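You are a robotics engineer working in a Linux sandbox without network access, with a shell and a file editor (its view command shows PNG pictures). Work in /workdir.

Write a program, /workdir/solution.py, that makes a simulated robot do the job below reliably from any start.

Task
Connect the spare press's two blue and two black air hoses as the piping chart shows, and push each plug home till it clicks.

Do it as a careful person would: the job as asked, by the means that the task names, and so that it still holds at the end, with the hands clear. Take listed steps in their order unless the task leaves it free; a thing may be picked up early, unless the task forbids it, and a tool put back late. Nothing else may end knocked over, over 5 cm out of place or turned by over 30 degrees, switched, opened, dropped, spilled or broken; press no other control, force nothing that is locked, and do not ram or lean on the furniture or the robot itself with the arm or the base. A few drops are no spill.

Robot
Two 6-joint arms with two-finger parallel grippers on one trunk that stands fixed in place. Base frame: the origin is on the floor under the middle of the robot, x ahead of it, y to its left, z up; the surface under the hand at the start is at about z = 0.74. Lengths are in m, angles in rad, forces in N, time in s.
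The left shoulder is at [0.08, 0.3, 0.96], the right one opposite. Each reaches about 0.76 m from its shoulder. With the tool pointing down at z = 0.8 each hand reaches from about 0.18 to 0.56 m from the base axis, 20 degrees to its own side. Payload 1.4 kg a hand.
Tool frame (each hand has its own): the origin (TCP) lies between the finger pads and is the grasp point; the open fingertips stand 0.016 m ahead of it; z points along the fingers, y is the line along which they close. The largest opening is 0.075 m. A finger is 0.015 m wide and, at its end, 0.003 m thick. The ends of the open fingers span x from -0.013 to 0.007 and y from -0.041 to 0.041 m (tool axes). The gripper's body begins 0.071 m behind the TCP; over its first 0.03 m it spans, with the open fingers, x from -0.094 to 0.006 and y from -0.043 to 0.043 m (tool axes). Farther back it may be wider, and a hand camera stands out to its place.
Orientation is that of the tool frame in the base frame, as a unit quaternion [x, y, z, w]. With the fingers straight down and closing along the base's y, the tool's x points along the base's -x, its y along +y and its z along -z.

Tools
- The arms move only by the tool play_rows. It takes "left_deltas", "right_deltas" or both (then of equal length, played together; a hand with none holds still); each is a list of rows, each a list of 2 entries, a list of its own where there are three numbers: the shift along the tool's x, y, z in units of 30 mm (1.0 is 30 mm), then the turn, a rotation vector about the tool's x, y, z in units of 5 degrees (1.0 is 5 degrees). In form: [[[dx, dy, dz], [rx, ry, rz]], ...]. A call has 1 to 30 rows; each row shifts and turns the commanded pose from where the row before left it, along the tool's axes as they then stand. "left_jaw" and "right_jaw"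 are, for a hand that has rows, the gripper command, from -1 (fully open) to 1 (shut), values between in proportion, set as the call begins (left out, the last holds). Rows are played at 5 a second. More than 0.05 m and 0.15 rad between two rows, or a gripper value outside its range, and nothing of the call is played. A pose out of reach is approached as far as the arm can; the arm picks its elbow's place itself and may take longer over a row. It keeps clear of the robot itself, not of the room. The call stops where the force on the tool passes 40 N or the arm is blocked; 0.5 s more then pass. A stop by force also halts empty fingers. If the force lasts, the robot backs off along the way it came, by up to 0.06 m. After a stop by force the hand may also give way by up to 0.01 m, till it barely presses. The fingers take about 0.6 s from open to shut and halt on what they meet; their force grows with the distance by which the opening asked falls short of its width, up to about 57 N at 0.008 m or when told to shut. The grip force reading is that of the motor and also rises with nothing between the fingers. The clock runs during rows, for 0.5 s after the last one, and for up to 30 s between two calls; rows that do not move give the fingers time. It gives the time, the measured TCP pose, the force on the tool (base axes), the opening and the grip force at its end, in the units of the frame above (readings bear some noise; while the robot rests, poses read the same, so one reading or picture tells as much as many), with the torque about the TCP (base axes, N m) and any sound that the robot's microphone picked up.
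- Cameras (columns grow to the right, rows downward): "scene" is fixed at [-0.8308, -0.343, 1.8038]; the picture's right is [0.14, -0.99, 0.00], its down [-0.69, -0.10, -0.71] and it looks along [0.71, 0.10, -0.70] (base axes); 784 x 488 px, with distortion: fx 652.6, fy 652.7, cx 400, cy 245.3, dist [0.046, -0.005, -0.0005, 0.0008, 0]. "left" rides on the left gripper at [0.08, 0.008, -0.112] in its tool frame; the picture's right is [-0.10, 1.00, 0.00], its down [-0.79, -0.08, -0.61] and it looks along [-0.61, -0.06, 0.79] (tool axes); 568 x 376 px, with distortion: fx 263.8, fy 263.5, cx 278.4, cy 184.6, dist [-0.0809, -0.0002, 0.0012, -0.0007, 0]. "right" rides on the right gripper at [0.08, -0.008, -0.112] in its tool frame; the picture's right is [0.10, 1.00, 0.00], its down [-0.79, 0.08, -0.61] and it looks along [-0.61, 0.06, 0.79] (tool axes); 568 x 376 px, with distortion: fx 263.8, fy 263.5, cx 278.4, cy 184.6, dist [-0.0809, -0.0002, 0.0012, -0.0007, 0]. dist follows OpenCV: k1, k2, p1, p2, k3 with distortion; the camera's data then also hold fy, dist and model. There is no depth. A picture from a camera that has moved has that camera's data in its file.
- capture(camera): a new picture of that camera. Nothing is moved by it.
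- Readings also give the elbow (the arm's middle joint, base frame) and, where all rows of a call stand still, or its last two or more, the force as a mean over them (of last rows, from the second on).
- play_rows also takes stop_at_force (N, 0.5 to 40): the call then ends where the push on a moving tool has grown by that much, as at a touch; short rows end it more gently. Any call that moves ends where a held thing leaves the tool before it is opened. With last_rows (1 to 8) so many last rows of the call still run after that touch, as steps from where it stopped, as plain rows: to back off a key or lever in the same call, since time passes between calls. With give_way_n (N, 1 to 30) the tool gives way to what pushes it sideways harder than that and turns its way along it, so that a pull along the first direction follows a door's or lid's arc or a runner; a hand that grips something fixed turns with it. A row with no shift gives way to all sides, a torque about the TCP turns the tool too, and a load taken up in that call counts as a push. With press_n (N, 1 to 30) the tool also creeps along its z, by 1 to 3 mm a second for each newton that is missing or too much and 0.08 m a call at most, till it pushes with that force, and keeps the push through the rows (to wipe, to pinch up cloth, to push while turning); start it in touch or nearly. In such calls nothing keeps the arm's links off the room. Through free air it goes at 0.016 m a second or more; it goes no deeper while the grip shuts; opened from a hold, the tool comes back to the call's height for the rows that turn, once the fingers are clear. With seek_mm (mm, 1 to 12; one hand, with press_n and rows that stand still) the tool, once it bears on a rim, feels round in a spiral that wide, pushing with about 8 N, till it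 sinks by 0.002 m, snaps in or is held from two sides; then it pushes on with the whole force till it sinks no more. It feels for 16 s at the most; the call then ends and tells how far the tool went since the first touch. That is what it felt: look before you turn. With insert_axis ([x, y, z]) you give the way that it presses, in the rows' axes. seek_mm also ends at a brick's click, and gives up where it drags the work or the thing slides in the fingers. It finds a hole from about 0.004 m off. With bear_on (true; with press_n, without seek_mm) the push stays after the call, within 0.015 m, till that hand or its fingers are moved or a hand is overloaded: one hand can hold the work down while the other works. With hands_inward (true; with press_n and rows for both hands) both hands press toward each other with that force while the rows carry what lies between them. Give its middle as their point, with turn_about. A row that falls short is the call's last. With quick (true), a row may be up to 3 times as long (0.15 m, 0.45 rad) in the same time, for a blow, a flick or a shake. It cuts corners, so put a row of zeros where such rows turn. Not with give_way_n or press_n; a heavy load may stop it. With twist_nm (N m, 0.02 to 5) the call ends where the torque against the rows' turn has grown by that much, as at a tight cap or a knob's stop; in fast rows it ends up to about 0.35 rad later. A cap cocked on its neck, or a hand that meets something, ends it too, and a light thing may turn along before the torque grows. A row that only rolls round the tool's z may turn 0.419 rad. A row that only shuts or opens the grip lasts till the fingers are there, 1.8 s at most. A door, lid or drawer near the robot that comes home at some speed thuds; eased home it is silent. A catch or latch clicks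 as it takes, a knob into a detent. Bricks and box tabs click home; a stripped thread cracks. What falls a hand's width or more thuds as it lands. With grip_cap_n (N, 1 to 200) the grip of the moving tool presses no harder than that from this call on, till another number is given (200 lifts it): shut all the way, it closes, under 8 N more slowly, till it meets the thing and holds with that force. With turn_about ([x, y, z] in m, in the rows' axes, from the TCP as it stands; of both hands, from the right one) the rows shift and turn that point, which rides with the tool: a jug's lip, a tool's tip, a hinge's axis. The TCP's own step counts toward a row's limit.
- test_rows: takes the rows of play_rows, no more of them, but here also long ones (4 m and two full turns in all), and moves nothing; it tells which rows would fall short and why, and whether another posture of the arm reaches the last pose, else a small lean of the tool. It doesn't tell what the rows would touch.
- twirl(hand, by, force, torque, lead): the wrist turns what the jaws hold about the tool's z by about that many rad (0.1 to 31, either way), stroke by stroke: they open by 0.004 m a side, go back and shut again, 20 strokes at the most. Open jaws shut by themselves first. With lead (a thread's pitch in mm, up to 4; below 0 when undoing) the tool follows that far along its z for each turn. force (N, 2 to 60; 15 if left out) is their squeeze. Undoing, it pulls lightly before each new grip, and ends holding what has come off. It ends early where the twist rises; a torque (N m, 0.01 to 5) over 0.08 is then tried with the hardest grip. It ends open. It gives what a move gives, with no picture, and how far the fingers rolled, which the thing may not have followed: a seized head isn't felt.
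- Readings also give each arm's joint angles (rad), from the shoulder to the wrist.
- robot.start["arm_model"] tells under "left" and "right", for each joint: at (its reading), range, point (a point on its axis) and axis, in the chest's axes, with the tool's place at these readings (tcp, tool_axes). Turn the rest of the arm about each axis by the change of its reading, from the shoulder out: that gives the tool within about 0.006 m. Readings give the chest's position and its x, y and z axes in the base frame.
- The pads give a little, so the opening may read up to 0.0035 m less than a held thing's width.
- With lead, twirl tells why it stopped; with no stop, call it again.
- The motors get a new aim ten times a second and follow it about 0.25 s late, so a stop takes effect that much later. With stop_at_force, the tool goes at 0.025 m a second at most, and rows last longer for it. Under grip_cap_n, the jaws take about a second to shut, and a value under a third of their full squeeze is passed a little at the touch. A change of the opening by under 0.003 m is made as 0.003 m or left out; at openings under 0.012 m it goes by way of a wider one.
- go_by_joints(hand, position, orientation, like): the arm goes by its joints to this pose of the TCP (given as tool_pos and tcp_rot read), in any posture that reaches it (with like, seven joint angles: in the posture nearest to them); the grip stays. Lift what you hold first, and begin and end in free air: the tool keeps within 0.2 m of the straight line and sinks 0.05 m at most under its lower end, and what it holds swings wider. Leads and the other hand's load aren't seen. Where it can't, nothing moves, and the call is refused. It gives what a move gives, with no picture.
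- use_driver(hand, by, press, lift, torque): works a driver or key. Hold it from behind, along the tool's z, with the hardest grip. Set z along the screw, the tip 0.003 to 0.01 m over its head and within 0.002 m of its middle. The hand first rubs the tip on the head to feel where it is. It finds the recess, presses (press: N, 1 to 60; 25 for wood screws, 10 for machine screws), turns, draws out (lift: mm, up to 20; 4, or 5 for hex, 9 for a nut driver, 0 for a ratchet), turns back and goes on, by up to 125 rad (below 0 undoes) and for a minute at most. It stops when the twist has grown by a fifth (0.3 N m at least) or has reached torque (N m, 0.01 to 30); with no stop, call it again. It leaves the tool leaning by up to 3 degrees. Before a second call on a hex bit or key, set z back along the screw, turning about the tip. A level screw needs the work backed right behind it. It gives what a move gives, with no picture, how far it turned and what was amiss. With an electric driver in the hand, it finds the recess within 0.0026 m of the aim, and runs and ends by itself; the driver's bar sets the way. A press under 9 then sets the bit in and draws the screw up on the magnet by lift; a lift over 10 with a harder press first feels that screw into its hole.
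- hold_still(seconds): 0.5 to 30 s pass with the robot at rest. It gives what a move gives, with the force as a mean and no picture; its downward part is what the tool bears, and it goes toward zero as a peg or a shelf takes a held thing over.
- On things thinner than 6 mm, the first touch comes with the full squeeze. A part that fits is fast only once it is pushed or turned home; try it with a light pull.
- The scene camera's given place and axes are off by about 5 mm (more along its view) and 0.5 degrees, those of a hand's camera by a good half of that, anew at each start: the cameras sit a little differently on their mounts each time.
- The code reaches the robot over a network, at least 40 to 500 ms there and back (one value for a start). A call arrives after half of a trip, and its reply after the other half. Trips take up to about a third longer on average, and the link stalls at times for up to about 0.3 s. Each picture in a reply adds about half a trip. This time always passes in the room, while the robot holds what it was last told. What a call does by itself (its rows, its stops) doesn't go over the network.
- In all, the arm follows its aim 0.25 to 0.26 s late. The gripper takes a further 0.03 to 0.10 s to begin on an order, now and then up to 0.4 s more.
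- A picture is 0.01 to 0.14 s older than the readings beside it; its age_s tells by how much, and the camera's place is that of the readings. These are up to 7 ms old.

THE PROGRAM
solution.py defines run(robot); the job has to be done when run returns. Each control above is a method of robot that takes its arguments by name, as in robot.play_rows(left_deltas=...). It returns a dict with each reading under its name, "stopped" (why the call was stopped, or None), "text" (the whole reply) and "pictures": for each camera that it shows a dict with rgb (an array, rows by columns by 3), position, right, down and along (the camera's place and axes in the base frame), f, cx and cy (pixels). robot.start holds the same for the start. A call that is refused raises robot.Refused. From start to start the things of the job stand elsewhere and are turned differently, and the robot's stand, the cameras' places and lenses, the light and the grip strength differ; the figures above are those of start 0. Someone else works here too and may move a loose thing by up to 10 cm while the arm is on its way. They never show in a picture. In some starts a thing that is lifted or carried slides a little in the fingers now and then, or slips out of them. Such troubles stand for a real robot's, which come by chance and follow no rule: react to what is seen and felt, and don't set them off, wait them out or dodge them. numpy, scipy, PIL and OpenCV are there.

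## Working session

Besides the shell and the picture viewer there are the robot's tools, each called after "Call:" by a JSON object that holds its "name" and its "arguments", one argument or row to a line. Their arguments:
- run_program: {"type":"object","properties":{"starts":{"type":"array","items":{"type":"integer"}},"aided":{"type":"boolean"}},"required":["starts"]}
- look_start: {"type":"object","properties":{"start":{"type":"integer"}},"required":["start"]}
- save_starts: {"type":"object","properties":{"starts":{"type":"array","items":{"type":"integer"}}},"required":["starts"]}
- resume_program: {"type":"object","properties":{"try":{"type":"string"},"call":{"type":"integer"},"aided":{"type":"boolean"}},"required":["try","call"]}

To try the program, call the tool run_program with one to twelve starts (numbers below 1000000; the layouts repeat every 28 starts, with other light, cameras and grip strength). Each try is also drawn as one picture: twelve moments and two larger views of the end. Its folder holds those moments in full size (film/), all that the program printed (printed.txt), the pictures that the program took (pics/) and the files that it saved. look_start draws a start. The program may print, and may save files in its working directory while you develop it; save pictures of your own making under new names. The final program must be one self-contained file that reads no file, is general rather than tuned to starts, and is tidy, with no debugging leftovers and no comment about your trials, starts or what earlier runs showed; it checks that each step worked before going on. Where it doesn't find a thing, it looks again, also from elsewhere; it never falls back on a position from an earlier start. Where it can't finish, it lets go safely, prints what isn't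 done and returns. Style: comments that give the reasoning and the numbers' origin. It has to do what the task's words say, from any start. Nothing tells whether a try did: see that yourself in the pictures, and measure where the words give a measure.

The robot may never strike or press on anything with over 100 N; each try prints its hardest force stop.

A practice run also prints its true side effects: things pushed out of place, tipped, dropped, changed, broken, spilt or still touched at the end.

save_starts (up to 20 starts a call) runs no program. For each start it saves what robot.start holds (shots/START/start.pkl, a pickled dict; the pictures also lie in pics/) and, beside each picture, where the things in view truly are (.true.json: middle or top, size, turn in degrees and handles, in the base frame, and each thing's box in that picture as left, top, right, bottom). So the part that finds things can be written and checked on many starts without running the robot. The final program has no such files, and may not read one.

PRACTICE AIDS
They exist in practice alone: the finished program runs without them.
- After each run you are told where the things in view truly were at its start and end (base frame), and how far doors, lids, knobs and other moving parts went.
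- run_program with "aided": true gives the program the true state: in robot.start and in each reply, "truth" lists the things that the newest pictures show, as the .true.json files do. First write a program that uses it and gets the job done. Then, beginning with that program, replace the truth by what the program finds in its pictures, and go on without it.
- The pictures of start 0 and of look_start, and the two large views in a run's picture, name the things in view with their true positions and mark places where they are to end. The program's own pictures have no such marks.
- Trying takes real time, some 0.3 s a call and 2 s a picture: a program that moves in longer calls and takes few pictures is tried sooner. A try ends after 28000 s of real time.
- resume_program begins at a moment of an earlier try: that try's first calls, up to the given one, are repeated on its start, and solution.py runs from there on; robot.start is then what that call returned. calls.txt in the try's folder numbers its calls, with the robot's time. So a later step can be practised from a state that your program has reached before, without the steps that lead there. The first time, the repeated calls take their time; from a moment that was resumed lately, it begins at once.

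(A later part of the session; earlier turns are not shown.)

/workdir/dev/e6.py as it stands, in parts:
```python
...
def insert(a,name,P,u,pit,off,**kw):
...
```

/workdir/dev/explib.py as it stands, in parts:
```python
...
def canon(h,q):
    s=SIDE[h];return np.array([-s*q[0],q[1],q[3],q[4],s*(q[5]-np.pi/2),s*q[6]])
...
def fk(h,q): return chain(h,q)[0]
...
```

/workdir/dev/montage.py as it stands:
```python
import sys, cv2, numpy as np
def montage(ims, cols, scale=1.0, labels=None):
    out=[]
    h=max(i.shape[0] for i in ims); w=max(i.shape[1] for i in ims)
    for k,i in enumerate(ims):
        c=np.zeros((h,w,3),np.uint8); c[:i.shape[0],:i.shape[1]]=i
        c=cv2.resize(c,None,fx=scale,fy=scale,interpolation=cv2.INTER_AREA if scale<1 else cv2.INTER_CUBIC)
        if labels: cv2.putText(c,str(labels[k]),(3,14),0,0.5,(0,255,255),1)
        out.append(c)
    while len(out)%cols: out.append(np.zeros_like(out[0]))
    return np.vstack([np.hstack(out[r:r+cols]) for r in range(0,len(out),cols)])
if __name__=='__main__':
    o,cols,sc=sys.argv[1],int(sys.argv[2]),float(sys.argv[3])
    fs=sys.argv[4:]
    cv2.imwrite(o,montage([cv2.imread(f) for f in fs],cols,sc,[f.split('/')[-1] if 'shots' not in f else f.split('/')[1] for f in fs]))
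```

View /tmp/m.png

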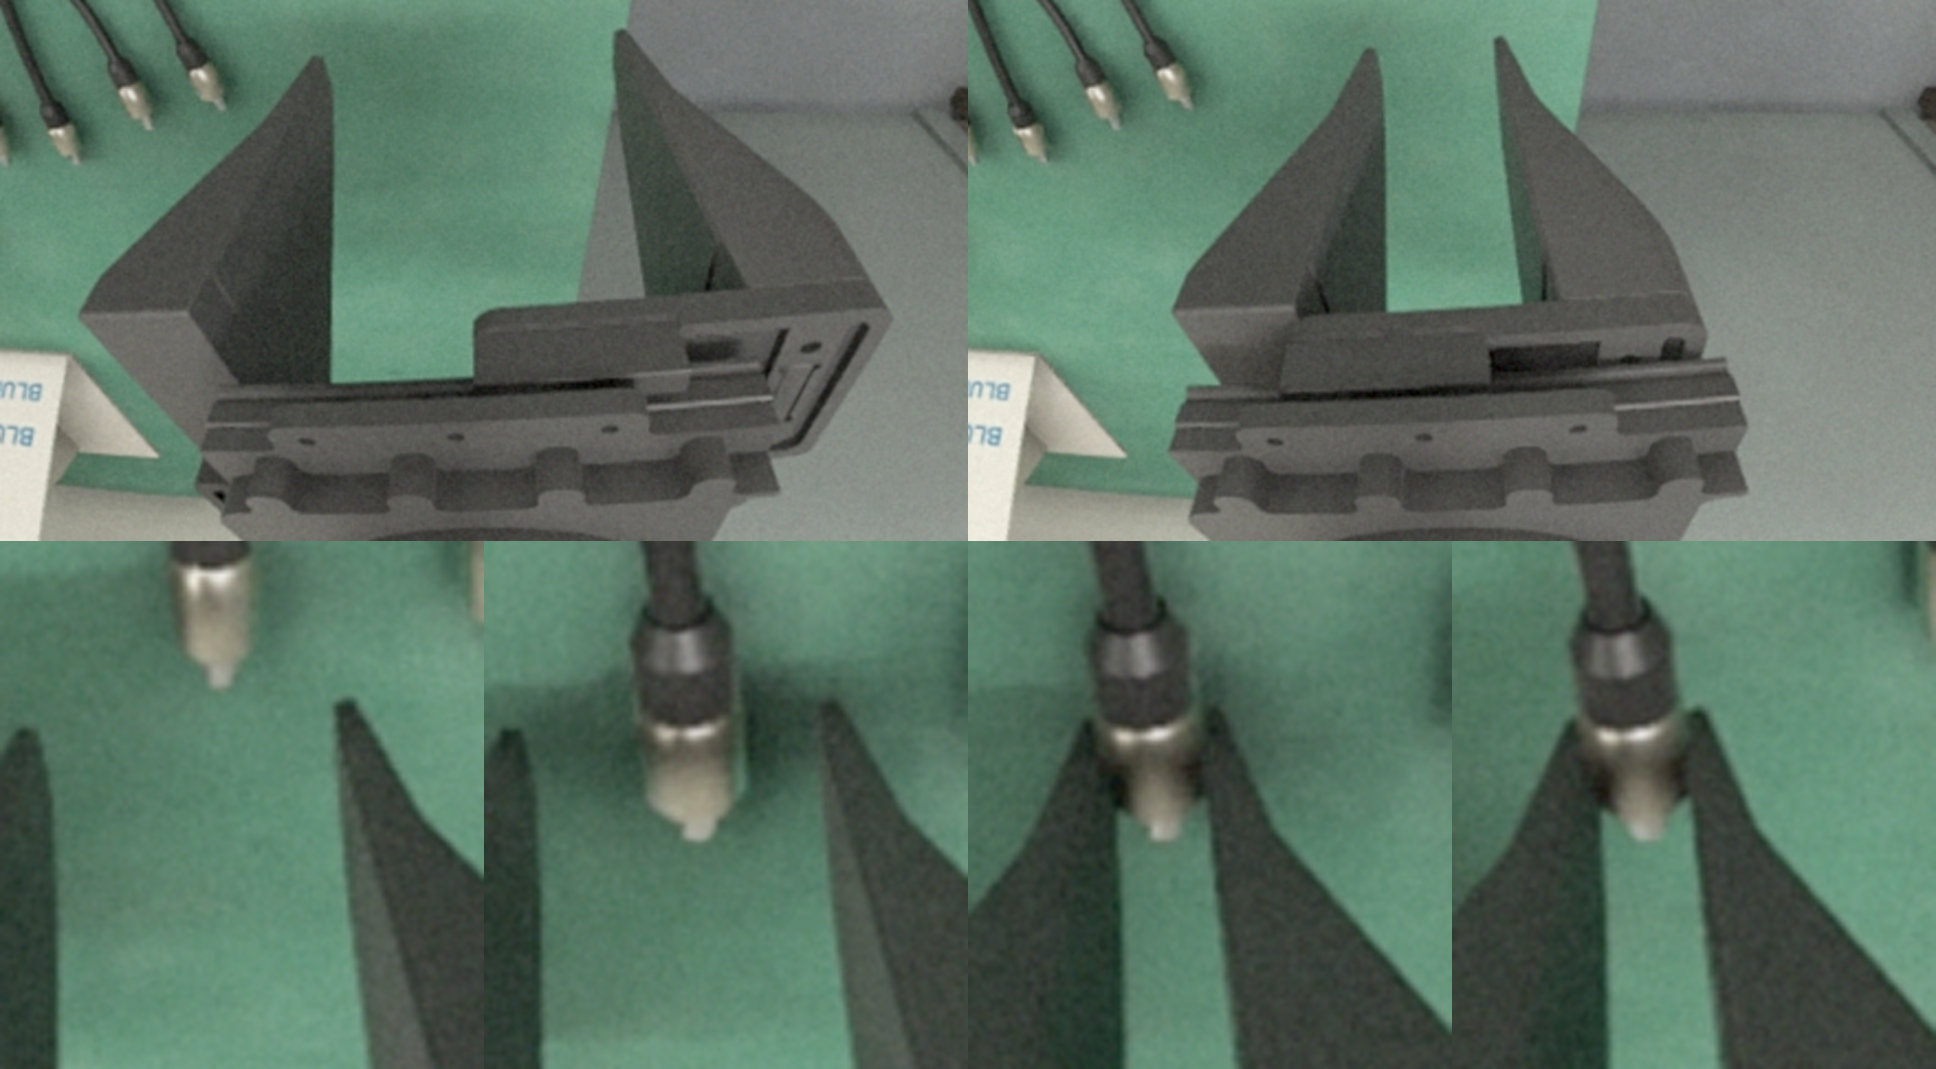

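```bash
mkdir -p /workdir/src; cd /workdir; cat > src/10_kin.py <<'E'
import cv2
import numpy as np
from scipy import ndimage
from scipy.sparse import csr_matrix
from scipy.sparse.csgraph import dijkstra
from scipy.spatial.transform import Rotation

DEG = np.pi / 180
MM = 1e-3
TABLE = 0.74
UP = np.array([0.0, 0.0, 1.0])


# ---------------------------------------------------------------- frames

def unit(v):
    v = np.asarray(v, float)
    return v / np.maximum(np.linalg.norm(v, axis=-1, keepdims=True), 1e-12)


def wrap(angle):
    return (angle + np.pi) % (2 * np.pi) - np.pi


def spin(axis, angle):
    """Rotation about x (0), y (1) or z (2); the angle may be an array."""
    c, s = np.cos(angle), np.sin(angle)
    i, j = (axis + 1) % 3, (axis + 2) % 3
    R = np.zeros(np.shape(angle) + (3, 3))
    R[..., axis, axis] = 1
    R[..., i, i], R[..., i, j], R[..., j, i], R[..., j, j] = c, -s, s, c
    return R


def frame(R, p):
    p = np.asarray(p, float)
    T = np.zeros(np.broadcast_shapes(np.shape(R)[:-2], p.shape[:-1]) + (4, 4))
    T[..., :3, :3], T[..., :3, 3], T[..., 3, 3] = R, p, 1
    return T


def inverse(T):
    return frame(T[:3, :3].T, -T[:3, :3].T @ T[:3, 3])


def apply(T, X):
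    return np.asarray(X, float) @ T[:3, :3].T + T[:3, 3]


def twist(x):
    """The frame for six numbers: a rotation vector and a shift."""
    return frame(Rotation.from_rotvec(x[..., :3]).as_matrix(), x[..., 3:6])


def untwist(T):
    return np.r_[Rotation.from_matrix(T[:3, :3]).as_rotvec(), T[:3, 3]]


def shifted(T, d):
    return frame(T[:3, :3], T[:3, 3] + d)


def heading_of(v):
    return np.arctan2(v[..., 1], v[..., 0])


def level(heading):
    return np.stack([np.cos(heading), np.sin(heading), np.zeros_like(heading)], -1)


FINGERS_DOWN = np.diag([-1.0, 1.0, -1.0])


def attitude(heading, pitch, roll=0.0):
    """Tool axes: the camera looks along the heading, and pitch leans the fingertips that way."""
    return spin(2, heading) @ spin(0, roll) @ spin(1, -np.asarray(pitch)) @ FINGERS_DOWN


# ---------------------------------------------------------------- the arms' geometry
# Link lengths and joint ranges are those of robot.start["arm_model"]. Its third joint never
# moves, and the signs are changed so that both arms share one set of formulas.

SIDE = {'left': 1, 'right': -1}
SHOULDER, UPPER_ARM, FOREARM, WRIST_DROP = 0.02, 0.264, (0.245, 0.06), 0.074
WRIST_TO_TCP = np.array([0.044, 0.0, 0.1663])
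JOINT_LOW = np.array([-2.58, -1.536, 0.55, -1.536, -1.536, -2.06])  # elbow: short of stretched
JOINT_HIGH = np.array([2.58, 2.06, 3.054, 1.536, 1.536, 2.06])


def arm_base(hand):
    return np.array([0.06, 0.3 * SIDE[hand], 0.96])


def chain(hand, q):
    """The tool's frame, and each joint's axis and a point on it."""
    R, p = spin(2, q[0]), arm_base(hand)
    axes, points = [R[:, 2]], [p]
    for angle, link in ((q[1], (SHOULDER, 0, 0)), (q[2] - np.pi / 2, (0, 0, UPPER_ARM)),
                        (q[3] - np.pi / 2, (FOREARM[0], 0, FOREARM[1]))):
        p = p + R @ link
        R = R @ spin(1, angle)
        axes.append(R[:, 1])
        points.append(p)
    p = p - R[:, 2] * WRIST_DROP
    for axis, angle in ((0, q[4]), (2, q[5])):
        R = R @ spin(axis, angle)
        axes.append(R[:, axis])
        points.append(p)
    R = R @ FINGERS_DOWN
    return frame(R, p + R @ WRIST_TO_TCP), np.array(axes), np.array(points)


def tool_frame(hand, q):
    return chain(hand, q)[0]


def jacobian(hand, q, point=(0, 0, 0)):
    """How a point of the tool moves with each joint (3 x 6)."""
    T, axes, points = chain(hand, q)
    return np.cross(axes, apply(T, point) - points).T


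def joints_for(hand, T):
    """Elbow-up joint angles for one tool frame or an array of them; NaN where out of reach."""
    R = T[..., :3, :3]
    wrist = T[..., :3, 3] - R @ WRIST_TO_TCP - arm_base(hand)
    swing = heading_of(wrist)
    M = spin(2, -swing) @ R @ FINGERS_DOWN
    lean = np.arctan2(M[..., 0, 2], M[..., 2, 2])
    out = np.hypot(wrist[..., 0], wrist[..., 1]) - SHOULDER + WRIST_DROP * np.sin(lean)
    up = wrist[..., 2] + WRIST_DROP * np.cos(lean)
    fore = np.hypot(*FOREARM)
    cosine = (out ** 2 + up ** 2 - UPPER_ARM ** 2 - fore ** 2) / (2 * UPPER_ARM * fore)
    bend = np.arccos(np.where(np.abs(cosine) <= 1, cosine, np.nan))
    shoulder = np.arctan2(out, up) - np.arctan2(fore * np.sin(bend), UPPER_ARM + fore * np.cos(bend))
    elbow = bend + np.arctan2(FOREARM[1], FOREARM[0])
    return np.stack([swing, shoulder, elbow, lean - shoulder - elbow + np.pi,
                     -np.arcsin(M[..., 1, 2].clip(-1, 1)), np.arctan2(M[..., 1, 0], M[..., 1, 1])], -1)


def joint_room(q):
    """How far the tightest joint is from its end; negative where out of reach."""
    return np.nan_to_num(np.minimum(q - JOINT_LOW, JOINT_HIGH - q), nan=-1.0).min(-1)
E
cat > dev/lib.py <<'E'
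# loads all parts of the program into one namespace for offline work
import glob,pickle,sys,json,time
sys.path.insert(0,'/workdir/dev')
for _f in sorted(glob.glob('/workdir/src/*.py')): exec(compile(open(_f).read(),_f,'exec'))
from montage import montage
np.set_printoptions(precision=4,suppress=True,linewidth=200)
def start(s): return pickle.load(open(f'/workdir/shots/{s}/start.pkl','rb'))
def truth(s):
    out=[]
    for c in ('scene','left','right'):
        for t in json.load(open(f'/workdir/shots/{s}/pics/000_{c}.true.json'))['things']:
            if not any(t['name']==o['name'] and t['centre']==o['centre'] for o in out): out.append(t)
    return out
def find(tr,name): return [t for t in tr if t['name']==name]
def pressT(t): return frame(spin(2,t['yaw']*DEG),[t['centre'][0],t['centre'][1],.74])
def plugdir(t): y=(t['yaw']-90)*DEG;s=np.sin(t['tilt']*DEG);return np.array([np.cos(y)*s,np.sin(y)*s,-np.cos(t["tilt"]*DEG)])
def readT(r,h): return frame(Rotation.from_quat(r[h+'_tcp_rot']).as_matrix(),r[h+'_tool_pos'])
def camT(p): return frame(np.array([p['right'],p['down'],p['along']]).T,p['position'])
def dots(im,uv,s,col=(0,0,255),r=10):
    for u in (np.asarray(uv).reshape(-1,2)+.5)*s-.5:
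        if np.isfinite(u).all() and np.abs(u).max()<1e4: cv2.circle(im,tuple((u*8).round().astype(int)),r,col,-1,cv2.LINE_AA,3)
    return im
def big(rgb,s,g=.8): return cv2.resize((255*(rgb[:,:,::-1]/255.)**g).astype(np.uint8),None,fx=s,fy=s,interpolation=cv2.INTER_CUBIC)
E
python3 - <<'E'
import sys; sys.path.insert(0,'dev')
from lib import *
import explib as X
rng=np.random.default_rng(0)
for _ in range(3):
    q=rng.uniform(JOINT_LOW*.5+.3,JOINT_HIGH*.5);q[2]=1.5;T=tool_frame('left',q);print(np.abs(T-X.fk('left',q)).max(),np.abs(joints_for('left',T)-q).max())
for s in range(0,28,3):
    st=start(s)
    for h in SIDE:
        p=st['pictures'][h];M=inverse(readT(st,h))@camT(p);q=X.canon(h,st[h+'_joint angles'])
        print(s,h,(untwist(M)[:3]/DEG).round(1),(M[:3,3]/MM).round(1),p['rgb'].shape,p['f'],p['cx'],p['cy'],((tool_frame(h,q)[:3,3]-st[h+'_tool_pos'])/MM).round(1),st['chest position'],st['chest axes'][0])
E
```

```text
2.220446049250313e-16 8.881784197001252e-16
1.5265566588595902e-16 1.1102230246251565e-16
2.220446049250313e-16 4.440892098500626e-16
0 left [-28.2 -31.3  91.8] [  79.6    8.7 -111.8] (376, 568, 3) 263.8 278.4 184.6 [-0.3  0.6 -0.1] [-0.0001, 0.0, 0.96] [1.0, -0.0002, 0.0]
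0 right [-30.4 -27.6  81.2] [  79.8   -8.1 -112.3] (376, 568, 3) 263.8 278.4 184.6 [ 0.1  0.3 -0.2] [-0.0001, 0.0, 0.96] [1.0, -0.0002, 0.0]
3 left [-28.4 -31.4  91.9] [  78.7    7.2 -110.9] (376, 568, 3) 263.8 278.4 184.6 [-0.   0.1 -0.2] [0.0, -0.0002, 0.9599] [1.0, 0.0, 0.0]
3 right [-30.6 -27.7  81.2] [  80.4   -7.9 -112.6] (376, 568, 3) 263.8 278.4 184.6 [-0.1  0.  -0.1] [0.0, -0.0002, 0.9599] [1.0, 0.0, 0.0]
6 left [-28.6 -31.3  91.7] [  80.8    8.2 -111.5] (376, 568, 3) 263.8 278.4 184.6 [-0.   0.1 -0.4] [0.0001, 0.0001, 0.96] [1.0, 0.0, 0.0]
6 right [-30.5 -27.6  81.1] [  79.4   -7.7 -112.6] (376, 568, 3) 263.8 278.4 184.6 [-0.2  0.1  0.3] [0.0001, 0.0001, 0.96] [1.0, 0.0, 0.0]
9 left [-28.4 -31.3  91.8] [  79.2    6.9 -111.4] (376, 568, 3) 263.8 278.4 184.6 [ 0.3 -0.5 -0.1] [0.0, 0.0002, 0.9601] [1.0, 0.0, 0.0]
9 right [-30.5 -27.7  81.1] [  80.5   -8.1 -112.7] (376, 568, 3) 263.8 278.4 184.6 [-0.2 -0.1  0.1] [0.0, 0.0002, 0.9601] [1.0, 0.0, 0.0]
12 left [-28.5 -31.3  91.8] [  80.9    8.1 -111.4] (376, 568, 3) 263.8 278.4 184.6 [-0.2 -0.   0.4] [-0.0, -0.0002, 0.9599] [1.0, 0.0, 0.0]
12 right [-30.5 -27.6  81.1] [  79.6   -7.8 -112.5] (376, 568, 3) 263.8 278.4 184.6 [ 0.1 -0.  -0.3] [-0.0, -0.0002, 0.9599] [1.0, 0.0, 0.0]
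15 left [-28.5 -31.4  91.7] [  80.7    7.2 -111.4] (376, 568, 3) 263.8 278.4 184.6 [ 0.2 -0.1  0.3] [-0.0, -0.0, 0.96] [1.0, 0.0004, 0.0]
15 right [-30.6 -27.7  81.1] [  79.8   -7.5 -112.4] (376, 568, 3) 263.8 278.4 184.6 [-0.  -0.3  0.1] [-0.0, -0.0, 0.96] [1.0, 0.0004, 0.0]
18 left [-28.5 -31.2  91.8] [  79.4    8.1 -111.7] (376, 568, 3) 263.8 278.4 184.6 [-0.2 -0.3 -0. ] [-0.0, -0.0001, 0.96] [1.0, 0.0, 0.0]
18 right [-30.6 -27.6  81.2] [  80.1   -8.  -112.3] (376, 568, 3) 263.8 278.4 184.6 [ 0.1 -0.1  0.1] [-0.0, -0.0001, 0.96] [1.0, 0.0, 0.0]
21 left [-28.4 -31.4  91.7] [  80.     7.  -111.4] (376, 568, 3) 263.8 278.4 184.6 [ 0.3 -0.2 -0.2] [0.0001, 0.0, 0.9601] [1.0, 0.0, 0.0]
21 right [-30.6 -27.8  81. ] [  80.6   -7.7 -112. ] (376, 568, 3) 263.8 278.4 184.6 [-0.1 -0.1 -0.3] [0.0001, 0.0, 0.9601] [1.0, 0.0, 0.0]
24 left [-28.4 -31.4  91.8] [  80.6    8.4 -111.5] (376, 568, 3) 263.8 278.4 184.6 [ 0.4 -0.1 -0.2] [-0.0, 0.0001, 0.9601] [1.0, 0.0004, 0.0]
24 right [-30.5 -27.7  81.1] [  79.7   -7.8 -112.4] (376, 568, 3) 263.8 278.4 184.6 [ 0.4  0.2 -0. ] [-0.0, 0.0001, 0.9601] [1.0, 0.0004, 0.0]
27 left [-28.6 -31.5  91.7] [  80.7    7.9 -111.8] (376, 568, 3) 263.8 278.4 184.6 [-0.1 -0.1 -0.3] [0.0001, -0.0001, 0.96] [1.0, -0.0002, 0.0]
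27 right [-30.7 -27.8  81.1] [  80.    -7.6 -112.1] (376, 568, 3) 263.8 278.4 184.6 [ 0.1  0.2 -0.1] [0.0001, -0.0001, 0.96] [1.0, -0.0002, 0.0]
```

```bash
cd /workdir; cat > src/20_cam.py <<'E'


# ---------------------------------------------------------------- pictures

def rescale(a, low, high):
    return np.clip((a - low) / (high - low), 0, 1)


def blur(a, sigma):
    return cv2.GaussianBlur(a, (0, 0), sigma)


def sample(a, uv):
    """Values of a map at sub-pixel places."""
    return ndimage.map_coordinates(a, [uv[..., 1], uv[..., 0]], order=1, mode='nearest')


def camera_frame(picture):
    return frame(np.array([picture['right'], picture['down'], picture['along']]).T, picture['position'])


# A finger in tool axes (mm), measured in hand pictures: z, its thickness there, and the x of
# its slanting edge. The edge next to the camera is straight.
FINGER = np.array([[16, 2.4, -6], [14, 2.7, -8], [0, 5.3, -20.5], [-15, 8.3, -34.5], [-28, 13.4, -46],
                   [-43, 20.5, -63], [-53, 25, -74], [-62, 27, -84]]) * MM
FINGER_BACK, FINGERTIP = 6.5 * MM, 16 * MM


class Shot:
    """A picture from a hand, with the best known frame of its camera."""

    def __init__(self, picture, pose, opening):
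        self.rgb = picture['rgb'].astype(np.float32)
        self.size = np.array(self.rgb.shape[1::-1])
        self.focal = np.array([picture['f'], picture.get('fy', picture['f'])])
        self.centre = np.array([picture['cx'], picture['cy']])
        self.dist = np.array(picture.get('dist', np.zeros(5)), float)
        self.pose, self.opening = pose, opening
        self.free = np.ones(self.rgb.shape[:2], bool)

    def project(self, X, pose=None):
        """Pixels of the points X (..., n, 3); those behind the camera land far outside."""
        pose = self.pose if pose is None else pose
        c = (X - pose[..., None, :3, 3]) @ pose[..., :3, :3]
        depth = np.maximum(c[..., 2], 1e-3)
        x, y = c[..., 0] / depth, c[..., 1] / depth
        k1, k2, p1, p2, k3 = self.dist
        r2 = np.minimum(x * x + y * y, 3.0)  # the lens model folds over beyond this
        radial = 1 + r2 * (k1 + r2 * (k2 + r2 * k3))
        xy = np.stack([x * radial + 2 * p1 * x * y + p2 * (r2 + 2 * x * x),
                       y * radial + 2 * p2 * x * y + p1 * (r2 + 2 * y * y)], -1)
        return np.where(x[..., None] ** 2 + y[..., None] ** 2 < 9, xy * self.focal + self.centre, -1e3)

    def shows(self, uv):
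        """Whether pixels lie inside the picture and clear of the hand itself."""
        i = np.rint(uv).astype(int)
        inside = ((i >= 2) & (i < self.size - 2)).all(-1)
        i = np.clip(i, 0, self.size - 1)
        return inside & self.free[i[..., 1], i[..., 0]]

    def mask_hand(self, mount):
        """Marks the pixels that the fingers and the gripper's body cover."""
        half = self.opening / 2
        parts = [[(x, s * (half + t) * k + s * half * (1 - k), z) for z, t, far in FINGER[i:i + 2]
                  for x, k in ((FINGER_BACK, 0), (FINGER_BACK, 1), (far, 0))]
                 for s in (-1, 1) for i in range(len(FINGER) - 1)]
        wide = half + 29 * MM
        parts.append([(x, s * y, z) for s in (-1, 1) for x, y, z in
                      ((FINGER_BACK, wide, -0.06), (-0.05, wide, -0.07), (-0.012, 0.056, -0.074),
                       (-0.02, 0.058, -0.1), (-0.03, 0.04, -0.135))])
        covered = np.zeros(self.free.shape, np.uint8)
        for part in parts:
            hull = cv2.convexHull(np.rint(self.project(np.array(part), mount)).astype(np.int32))
            cv2.fillConvexPoly(covered, hull, 1)
        self.free = cv2.dilate(covered, cv2.getStructuringElement(cv2.MORPH_ELLIPSE, (7, 7))) == 0


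class Edges:
    """Points on a thing's edges, each with the edge's direction, its outer side and its kind."""

    def __init__(self):
        self.rows, self.kinds = [], []

    def line(self, a, b, outward, kind, count):
        a, b = np.array(a, float), np.array(b, float)
        for t in (np.arange(count) + 1) / (count + 1):
            self.rows.append([a + (b - a) * t, unit(b - a), outward])
            self.kinds.append(kind)

    def done(self):
        self.point, self.along, self.outward = np.array(self.rows, float).transpose(1, 0, 2)
        self.kind = np.array(self.kinds)
        return self


def find_edges(shot, pose, edges, use, maps, reach):
    """Looks across each edge, up to reach pixels, for the steepest fall of its kind's map."""
    X = edges.point[use]
    uv = shot.project(X, pose)
    normal = unit(shot.project(X + edges.along[use] * 1e-4, pose) - uv)[:, ::-1] * [1, -1]
    normal *= np.sign(((shot.project(X + edges.outward[use] * 1e-4, pose) - uv) * normal).sum(1))[:, None]
    steps = np.arange(-reach - 1, reach + 1.01, 0.5)
    profile = np.zeros((len(X), len(steps)))
    for kind in set(edges.kind[use]):
        rows = edges.kind[use] == kind
        profile[rows] = sample(maps[kind], uv[rows, None] + normal[rows, None] * steps[:, None])
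    fall, steps = profile[:, :-2] - profile[:, 2:], steps[1:-1]
    i, j = np.arange(len(X)), (fall * np.exp(-0.5 * (steps / reach) ** 2))[:, 1:-1].argmax(1) + 1
    before, peak, after = fall[i, j - 1], fall[i, j], fall[i, j + 1]
    offset = steps[j] + np.clip(0.25 * (before - after) / np.minimum(before + after - 2 * peak, -1e-6), -0.5, 0.5)
    return uv + normal * offset[:, None], normal, peak


def fit_edges(shot, pose, edges, usable, maps, reaches, expected, spread):
    """Moves the camera's frame till the edges lie on the picture's.

    expected and spread (6 x 6 covariance) are what is known beforehand. Returns the frame, what the
    edges alone tell of it (inverse covariance), and which edges were looked for and were found.
    """
    nudges = twist(np.vstack([np.zeros(6), 1e-5 * np.eye(6)]))
    prior = np.linalg.inv(spread)
    for reach in reaches:
        use = usable(pose)
        found, normal, strength = find_edges(shot, pose, edges, use, maps, reach)
        for _ in range(3):
            miss = ((shot.project(edges.point[use], pose @ nudges) - found) * normal).sum(-1)
            J, miss = (miss[1:] - miss[0]).T / 1e-5, miss[0]
            # Neighbouring points err together, so each counts as good to 0.7 pixels only.
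            weight = rescale(strength, 0.02, 0.06) / (1 + (3 * miss / reach) ** 2) / 0.7 ** 2
            info = J.T @ (J * weight[:, None])
            pull = J.T @ (weight * miss) + prior @ untwist(inverse(expected) @ pose)
            pose = pose @ twist(-np.linalg.solve(info + prior, pull))
    hit = use.copy()
    hit[use] = (np.abs(miss) < 0.8) & (strength > 0.03)
    return pose, info, use, hit


def spread_of(angle, length):
    return np.diag(np.repeat([angle, length], 3) ** 2)


def finger_edges(opening):
    edges = Edges()
    for s in (-1, 1):
        inner = s * opening / 2
        for (z0, t0, far0), (z1, t1, far1) in zip(FINGER[1:-1], FINGER[2:]):
            edges.line((FINGER_BACK, inner + s * t0, z0), (FINGER_BACK, inner + s * t1, z1), (0, s, 0), 'hand', 6)
            if z1 > -0.03:
                edges.line((far0, inner, z0), (far1, inner, z1), (0, -s, 0), 'hand', 6)
        edges.line((FINGER_BACK, inner, FINGERTIP), (FINGER_BACK, inner + s * FINGER[0, 1], FINGERTIP),
                   (0, 0, 1), 'hand', 3)
    return edges.done()


def fit_mount(shot, given):
    """Where the camera truly sits on the hand, from the outline of the open fingers.

    Returns that frame and the share of the outline that was found.
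    """
    bright = blur(shot.rgb[..., 1], 0.7)
    maps = {'hand': -bright / np.percentile(bright, 75)}
    edges = finger_edges(shot.opening)
    everything = np.ones(len(edges.point), bool)
    fits = [fit_edges(shot, shifted(given, d), edges, lambda pose: everything, maps, (10, 7, 4, 2, 1.5), given,
                      spread_of(0.3 * DEG, 3 * MM)) for d in np.vstack([np.zeros(3), 4 * MM * np.eye(3), -4 * MM * np.eye(3)])]
    mount, _, _, hit = max(fits, key=lambda fit: fit[3].sum())
    return mount, hit.mean()
E
cat > dev/v1.py <<'E'
from lib import *
ims=[];R=[];Ms=[]
for s in range(28):
    st=start(s)
    for h in SIDE:
        p=st['pictures'][h];M=inverse(readT(st,h))@camT(p);sh=Shot(p,camT(p),.075);t=time.time()
        m,q=fit_mount(sh,M);Ms.append(np.r_[untwist(inverse(M)@m)[:3]/DEG,(m[:3,3]-M[:3,3])/MM,q])
        E=finger_edges(.075);b=blur(sh.rgb[...,1],.7);f,n,g=find_edges(sh,m,E,np.ones(len(E.point),bool),{'hand':-b/np.percentile(b,75)},3)
        R.append(((f-sh.project(E.point,m))*n).sum(1))
        if s in(1,2,5):
            sh.mask_hand(m);im=big(p['rgb'],2);im[cv2.resize(sh.free.astype(np.uint8),None,fx=2,fy=2)==0,2]+=60;ims.append(dots(im,sh.project(E.point,m),2,(0,255,255))[240:,100:1040])
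Ms=np.array(Ms);print(time.time()-t);print(Ms[0::2].mean(0),Ms[0::2].std(0));print(Ms[1::2].mean(0),Ms[1::2].std(0));print(Ms[:,6].round(2))
R=np.array(R);np.set_printoptions(precision=1)
for k in (0,1): print(np.median(R[k::2],0).reshape(2,-1))
cv2.imwrite('/tmp/m.png',montage(ims,2))
E
python3 dev/v1.py
```

```text
0.05055642127990723
[ 0.181   0.0859  0.1083 -0.8387 -0.1318  1.9129  0.5846] [0.1514 0.0755 0.1415 2.3253 2.0036 2.789  0.0363]
[ 0.1552 -0.0015 -0.0273 -0.8808  0.5891  3.3478  0.5777] [0.122  0.1151 0.1697 3.0128 1.6207 3.0272 0.0325]
[0.56 0.61 0.6  0.58 0.56 0.53 0.64 0.57 0.53 0.56 0.61 0.62 0.52 0.58 0.59 0.55 0.51 0.57 0.55 0.61 0.57 0.58 0.62 0.56 0.6  0.57 0.63 0.53 0.61 0.64 0.58 0.61 0.61 0.57 0.63 0.61 0.63 0.6  0.54
 0.62 0.59 0.6  0.56 0.49 0.6  0.56 0.54 0.56 0.57 0.56 0.62 0.6  0.6  0.6  0.6  0.54]
[[-0.1 -0.1 -0.2 -0.2 -0.2 -0.3  0.1  0.2  0.3  0.3  0.2  0.1 -0.4 -0.5 -0.6 -0.5 -0.4  0.1 -0.2 -0.6 -0.8 -1.1 -1.5 -1.9  0.7  0.7  0.8  0.9  1.   1.  -2.2 -2.5 -2.5 -2.8 -3.  -3.1  1.   0.8  0.7
   0.5  0.3  0.1 -0.2 -0.2 -0.4 -0.4 -0.4 -0.7 -2.2 -2.8 -3.5 -3.5  0.1  0.1  0.1  0.3  0.2]
 [-0.1 -0.1 -0.1 -0.2 -0.3 -0.3  0.2  0.3  0.3  0.3  0.3  0.1 -0.4 -0.5 -0.7 -0.7 -0.6 -0.1 -0.2 -0.5 -0.9 -1.  -1.2 -1.5  0.7  0.8  0.8  0.9  0.9  1.  -2.  -2.  -2.2 -2.5 -2.4 -2.7  0.9  0.7  0.5
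   0.2  0.1 -0.1 -0.5 -0.9 -1.4 -2.1 -3.  -3.5 -0.5 -0.5  1.1 -0.3 -1.3 -0.4 -0.2  0.  -0. ]]
[[-0.1 -0.1 -0.2 -0.1 -0.3 -0.3  0.1  0.3  0.1  0.2  0.1  0.1 -0.4 -0.5 -0.6 -0.7 -0.6  0.  -0.4 -0.6 -0.9 -1.1 -1.5 -1.7  0.7  0.8  0.8  0.9  1.   1.  -2.1 -2.4 -2.5 -2.6 -2.9 -3.1  0.9  0.7  0.5
   0.2 -0.  -0.2 -0.6 -0.9 -1.5 -2.3 -3.4 -3.5 -0.1  0.7 -0.7 -0.6 -0.7 -0.1 -0.2  0.1  0.1]
 [-0.1 -0.2 -0.2 -0.2 -0.2 -0.2  0.3  0.2  0.2  0.2  0.2  0.1 -0.4 -0.5 -0.5 -0.6 -0.3  0.1 -0.3 -0.5 -0.8 -1.  -1.3 -1.5  0.8  0.8  1.   1.   1.1  1.1 -2.  -2.2 -2.3 -2.5 -2.6 -3.   0.9  0.8  0.7
   0.5  0.3  0.2 -0.1 -0.2 -0.3 -0.4 -0.4 -0.6 -2.1 -2.5 -3.  -3.5 -1.8 -0.3  0.   0.2  0.1]]
```

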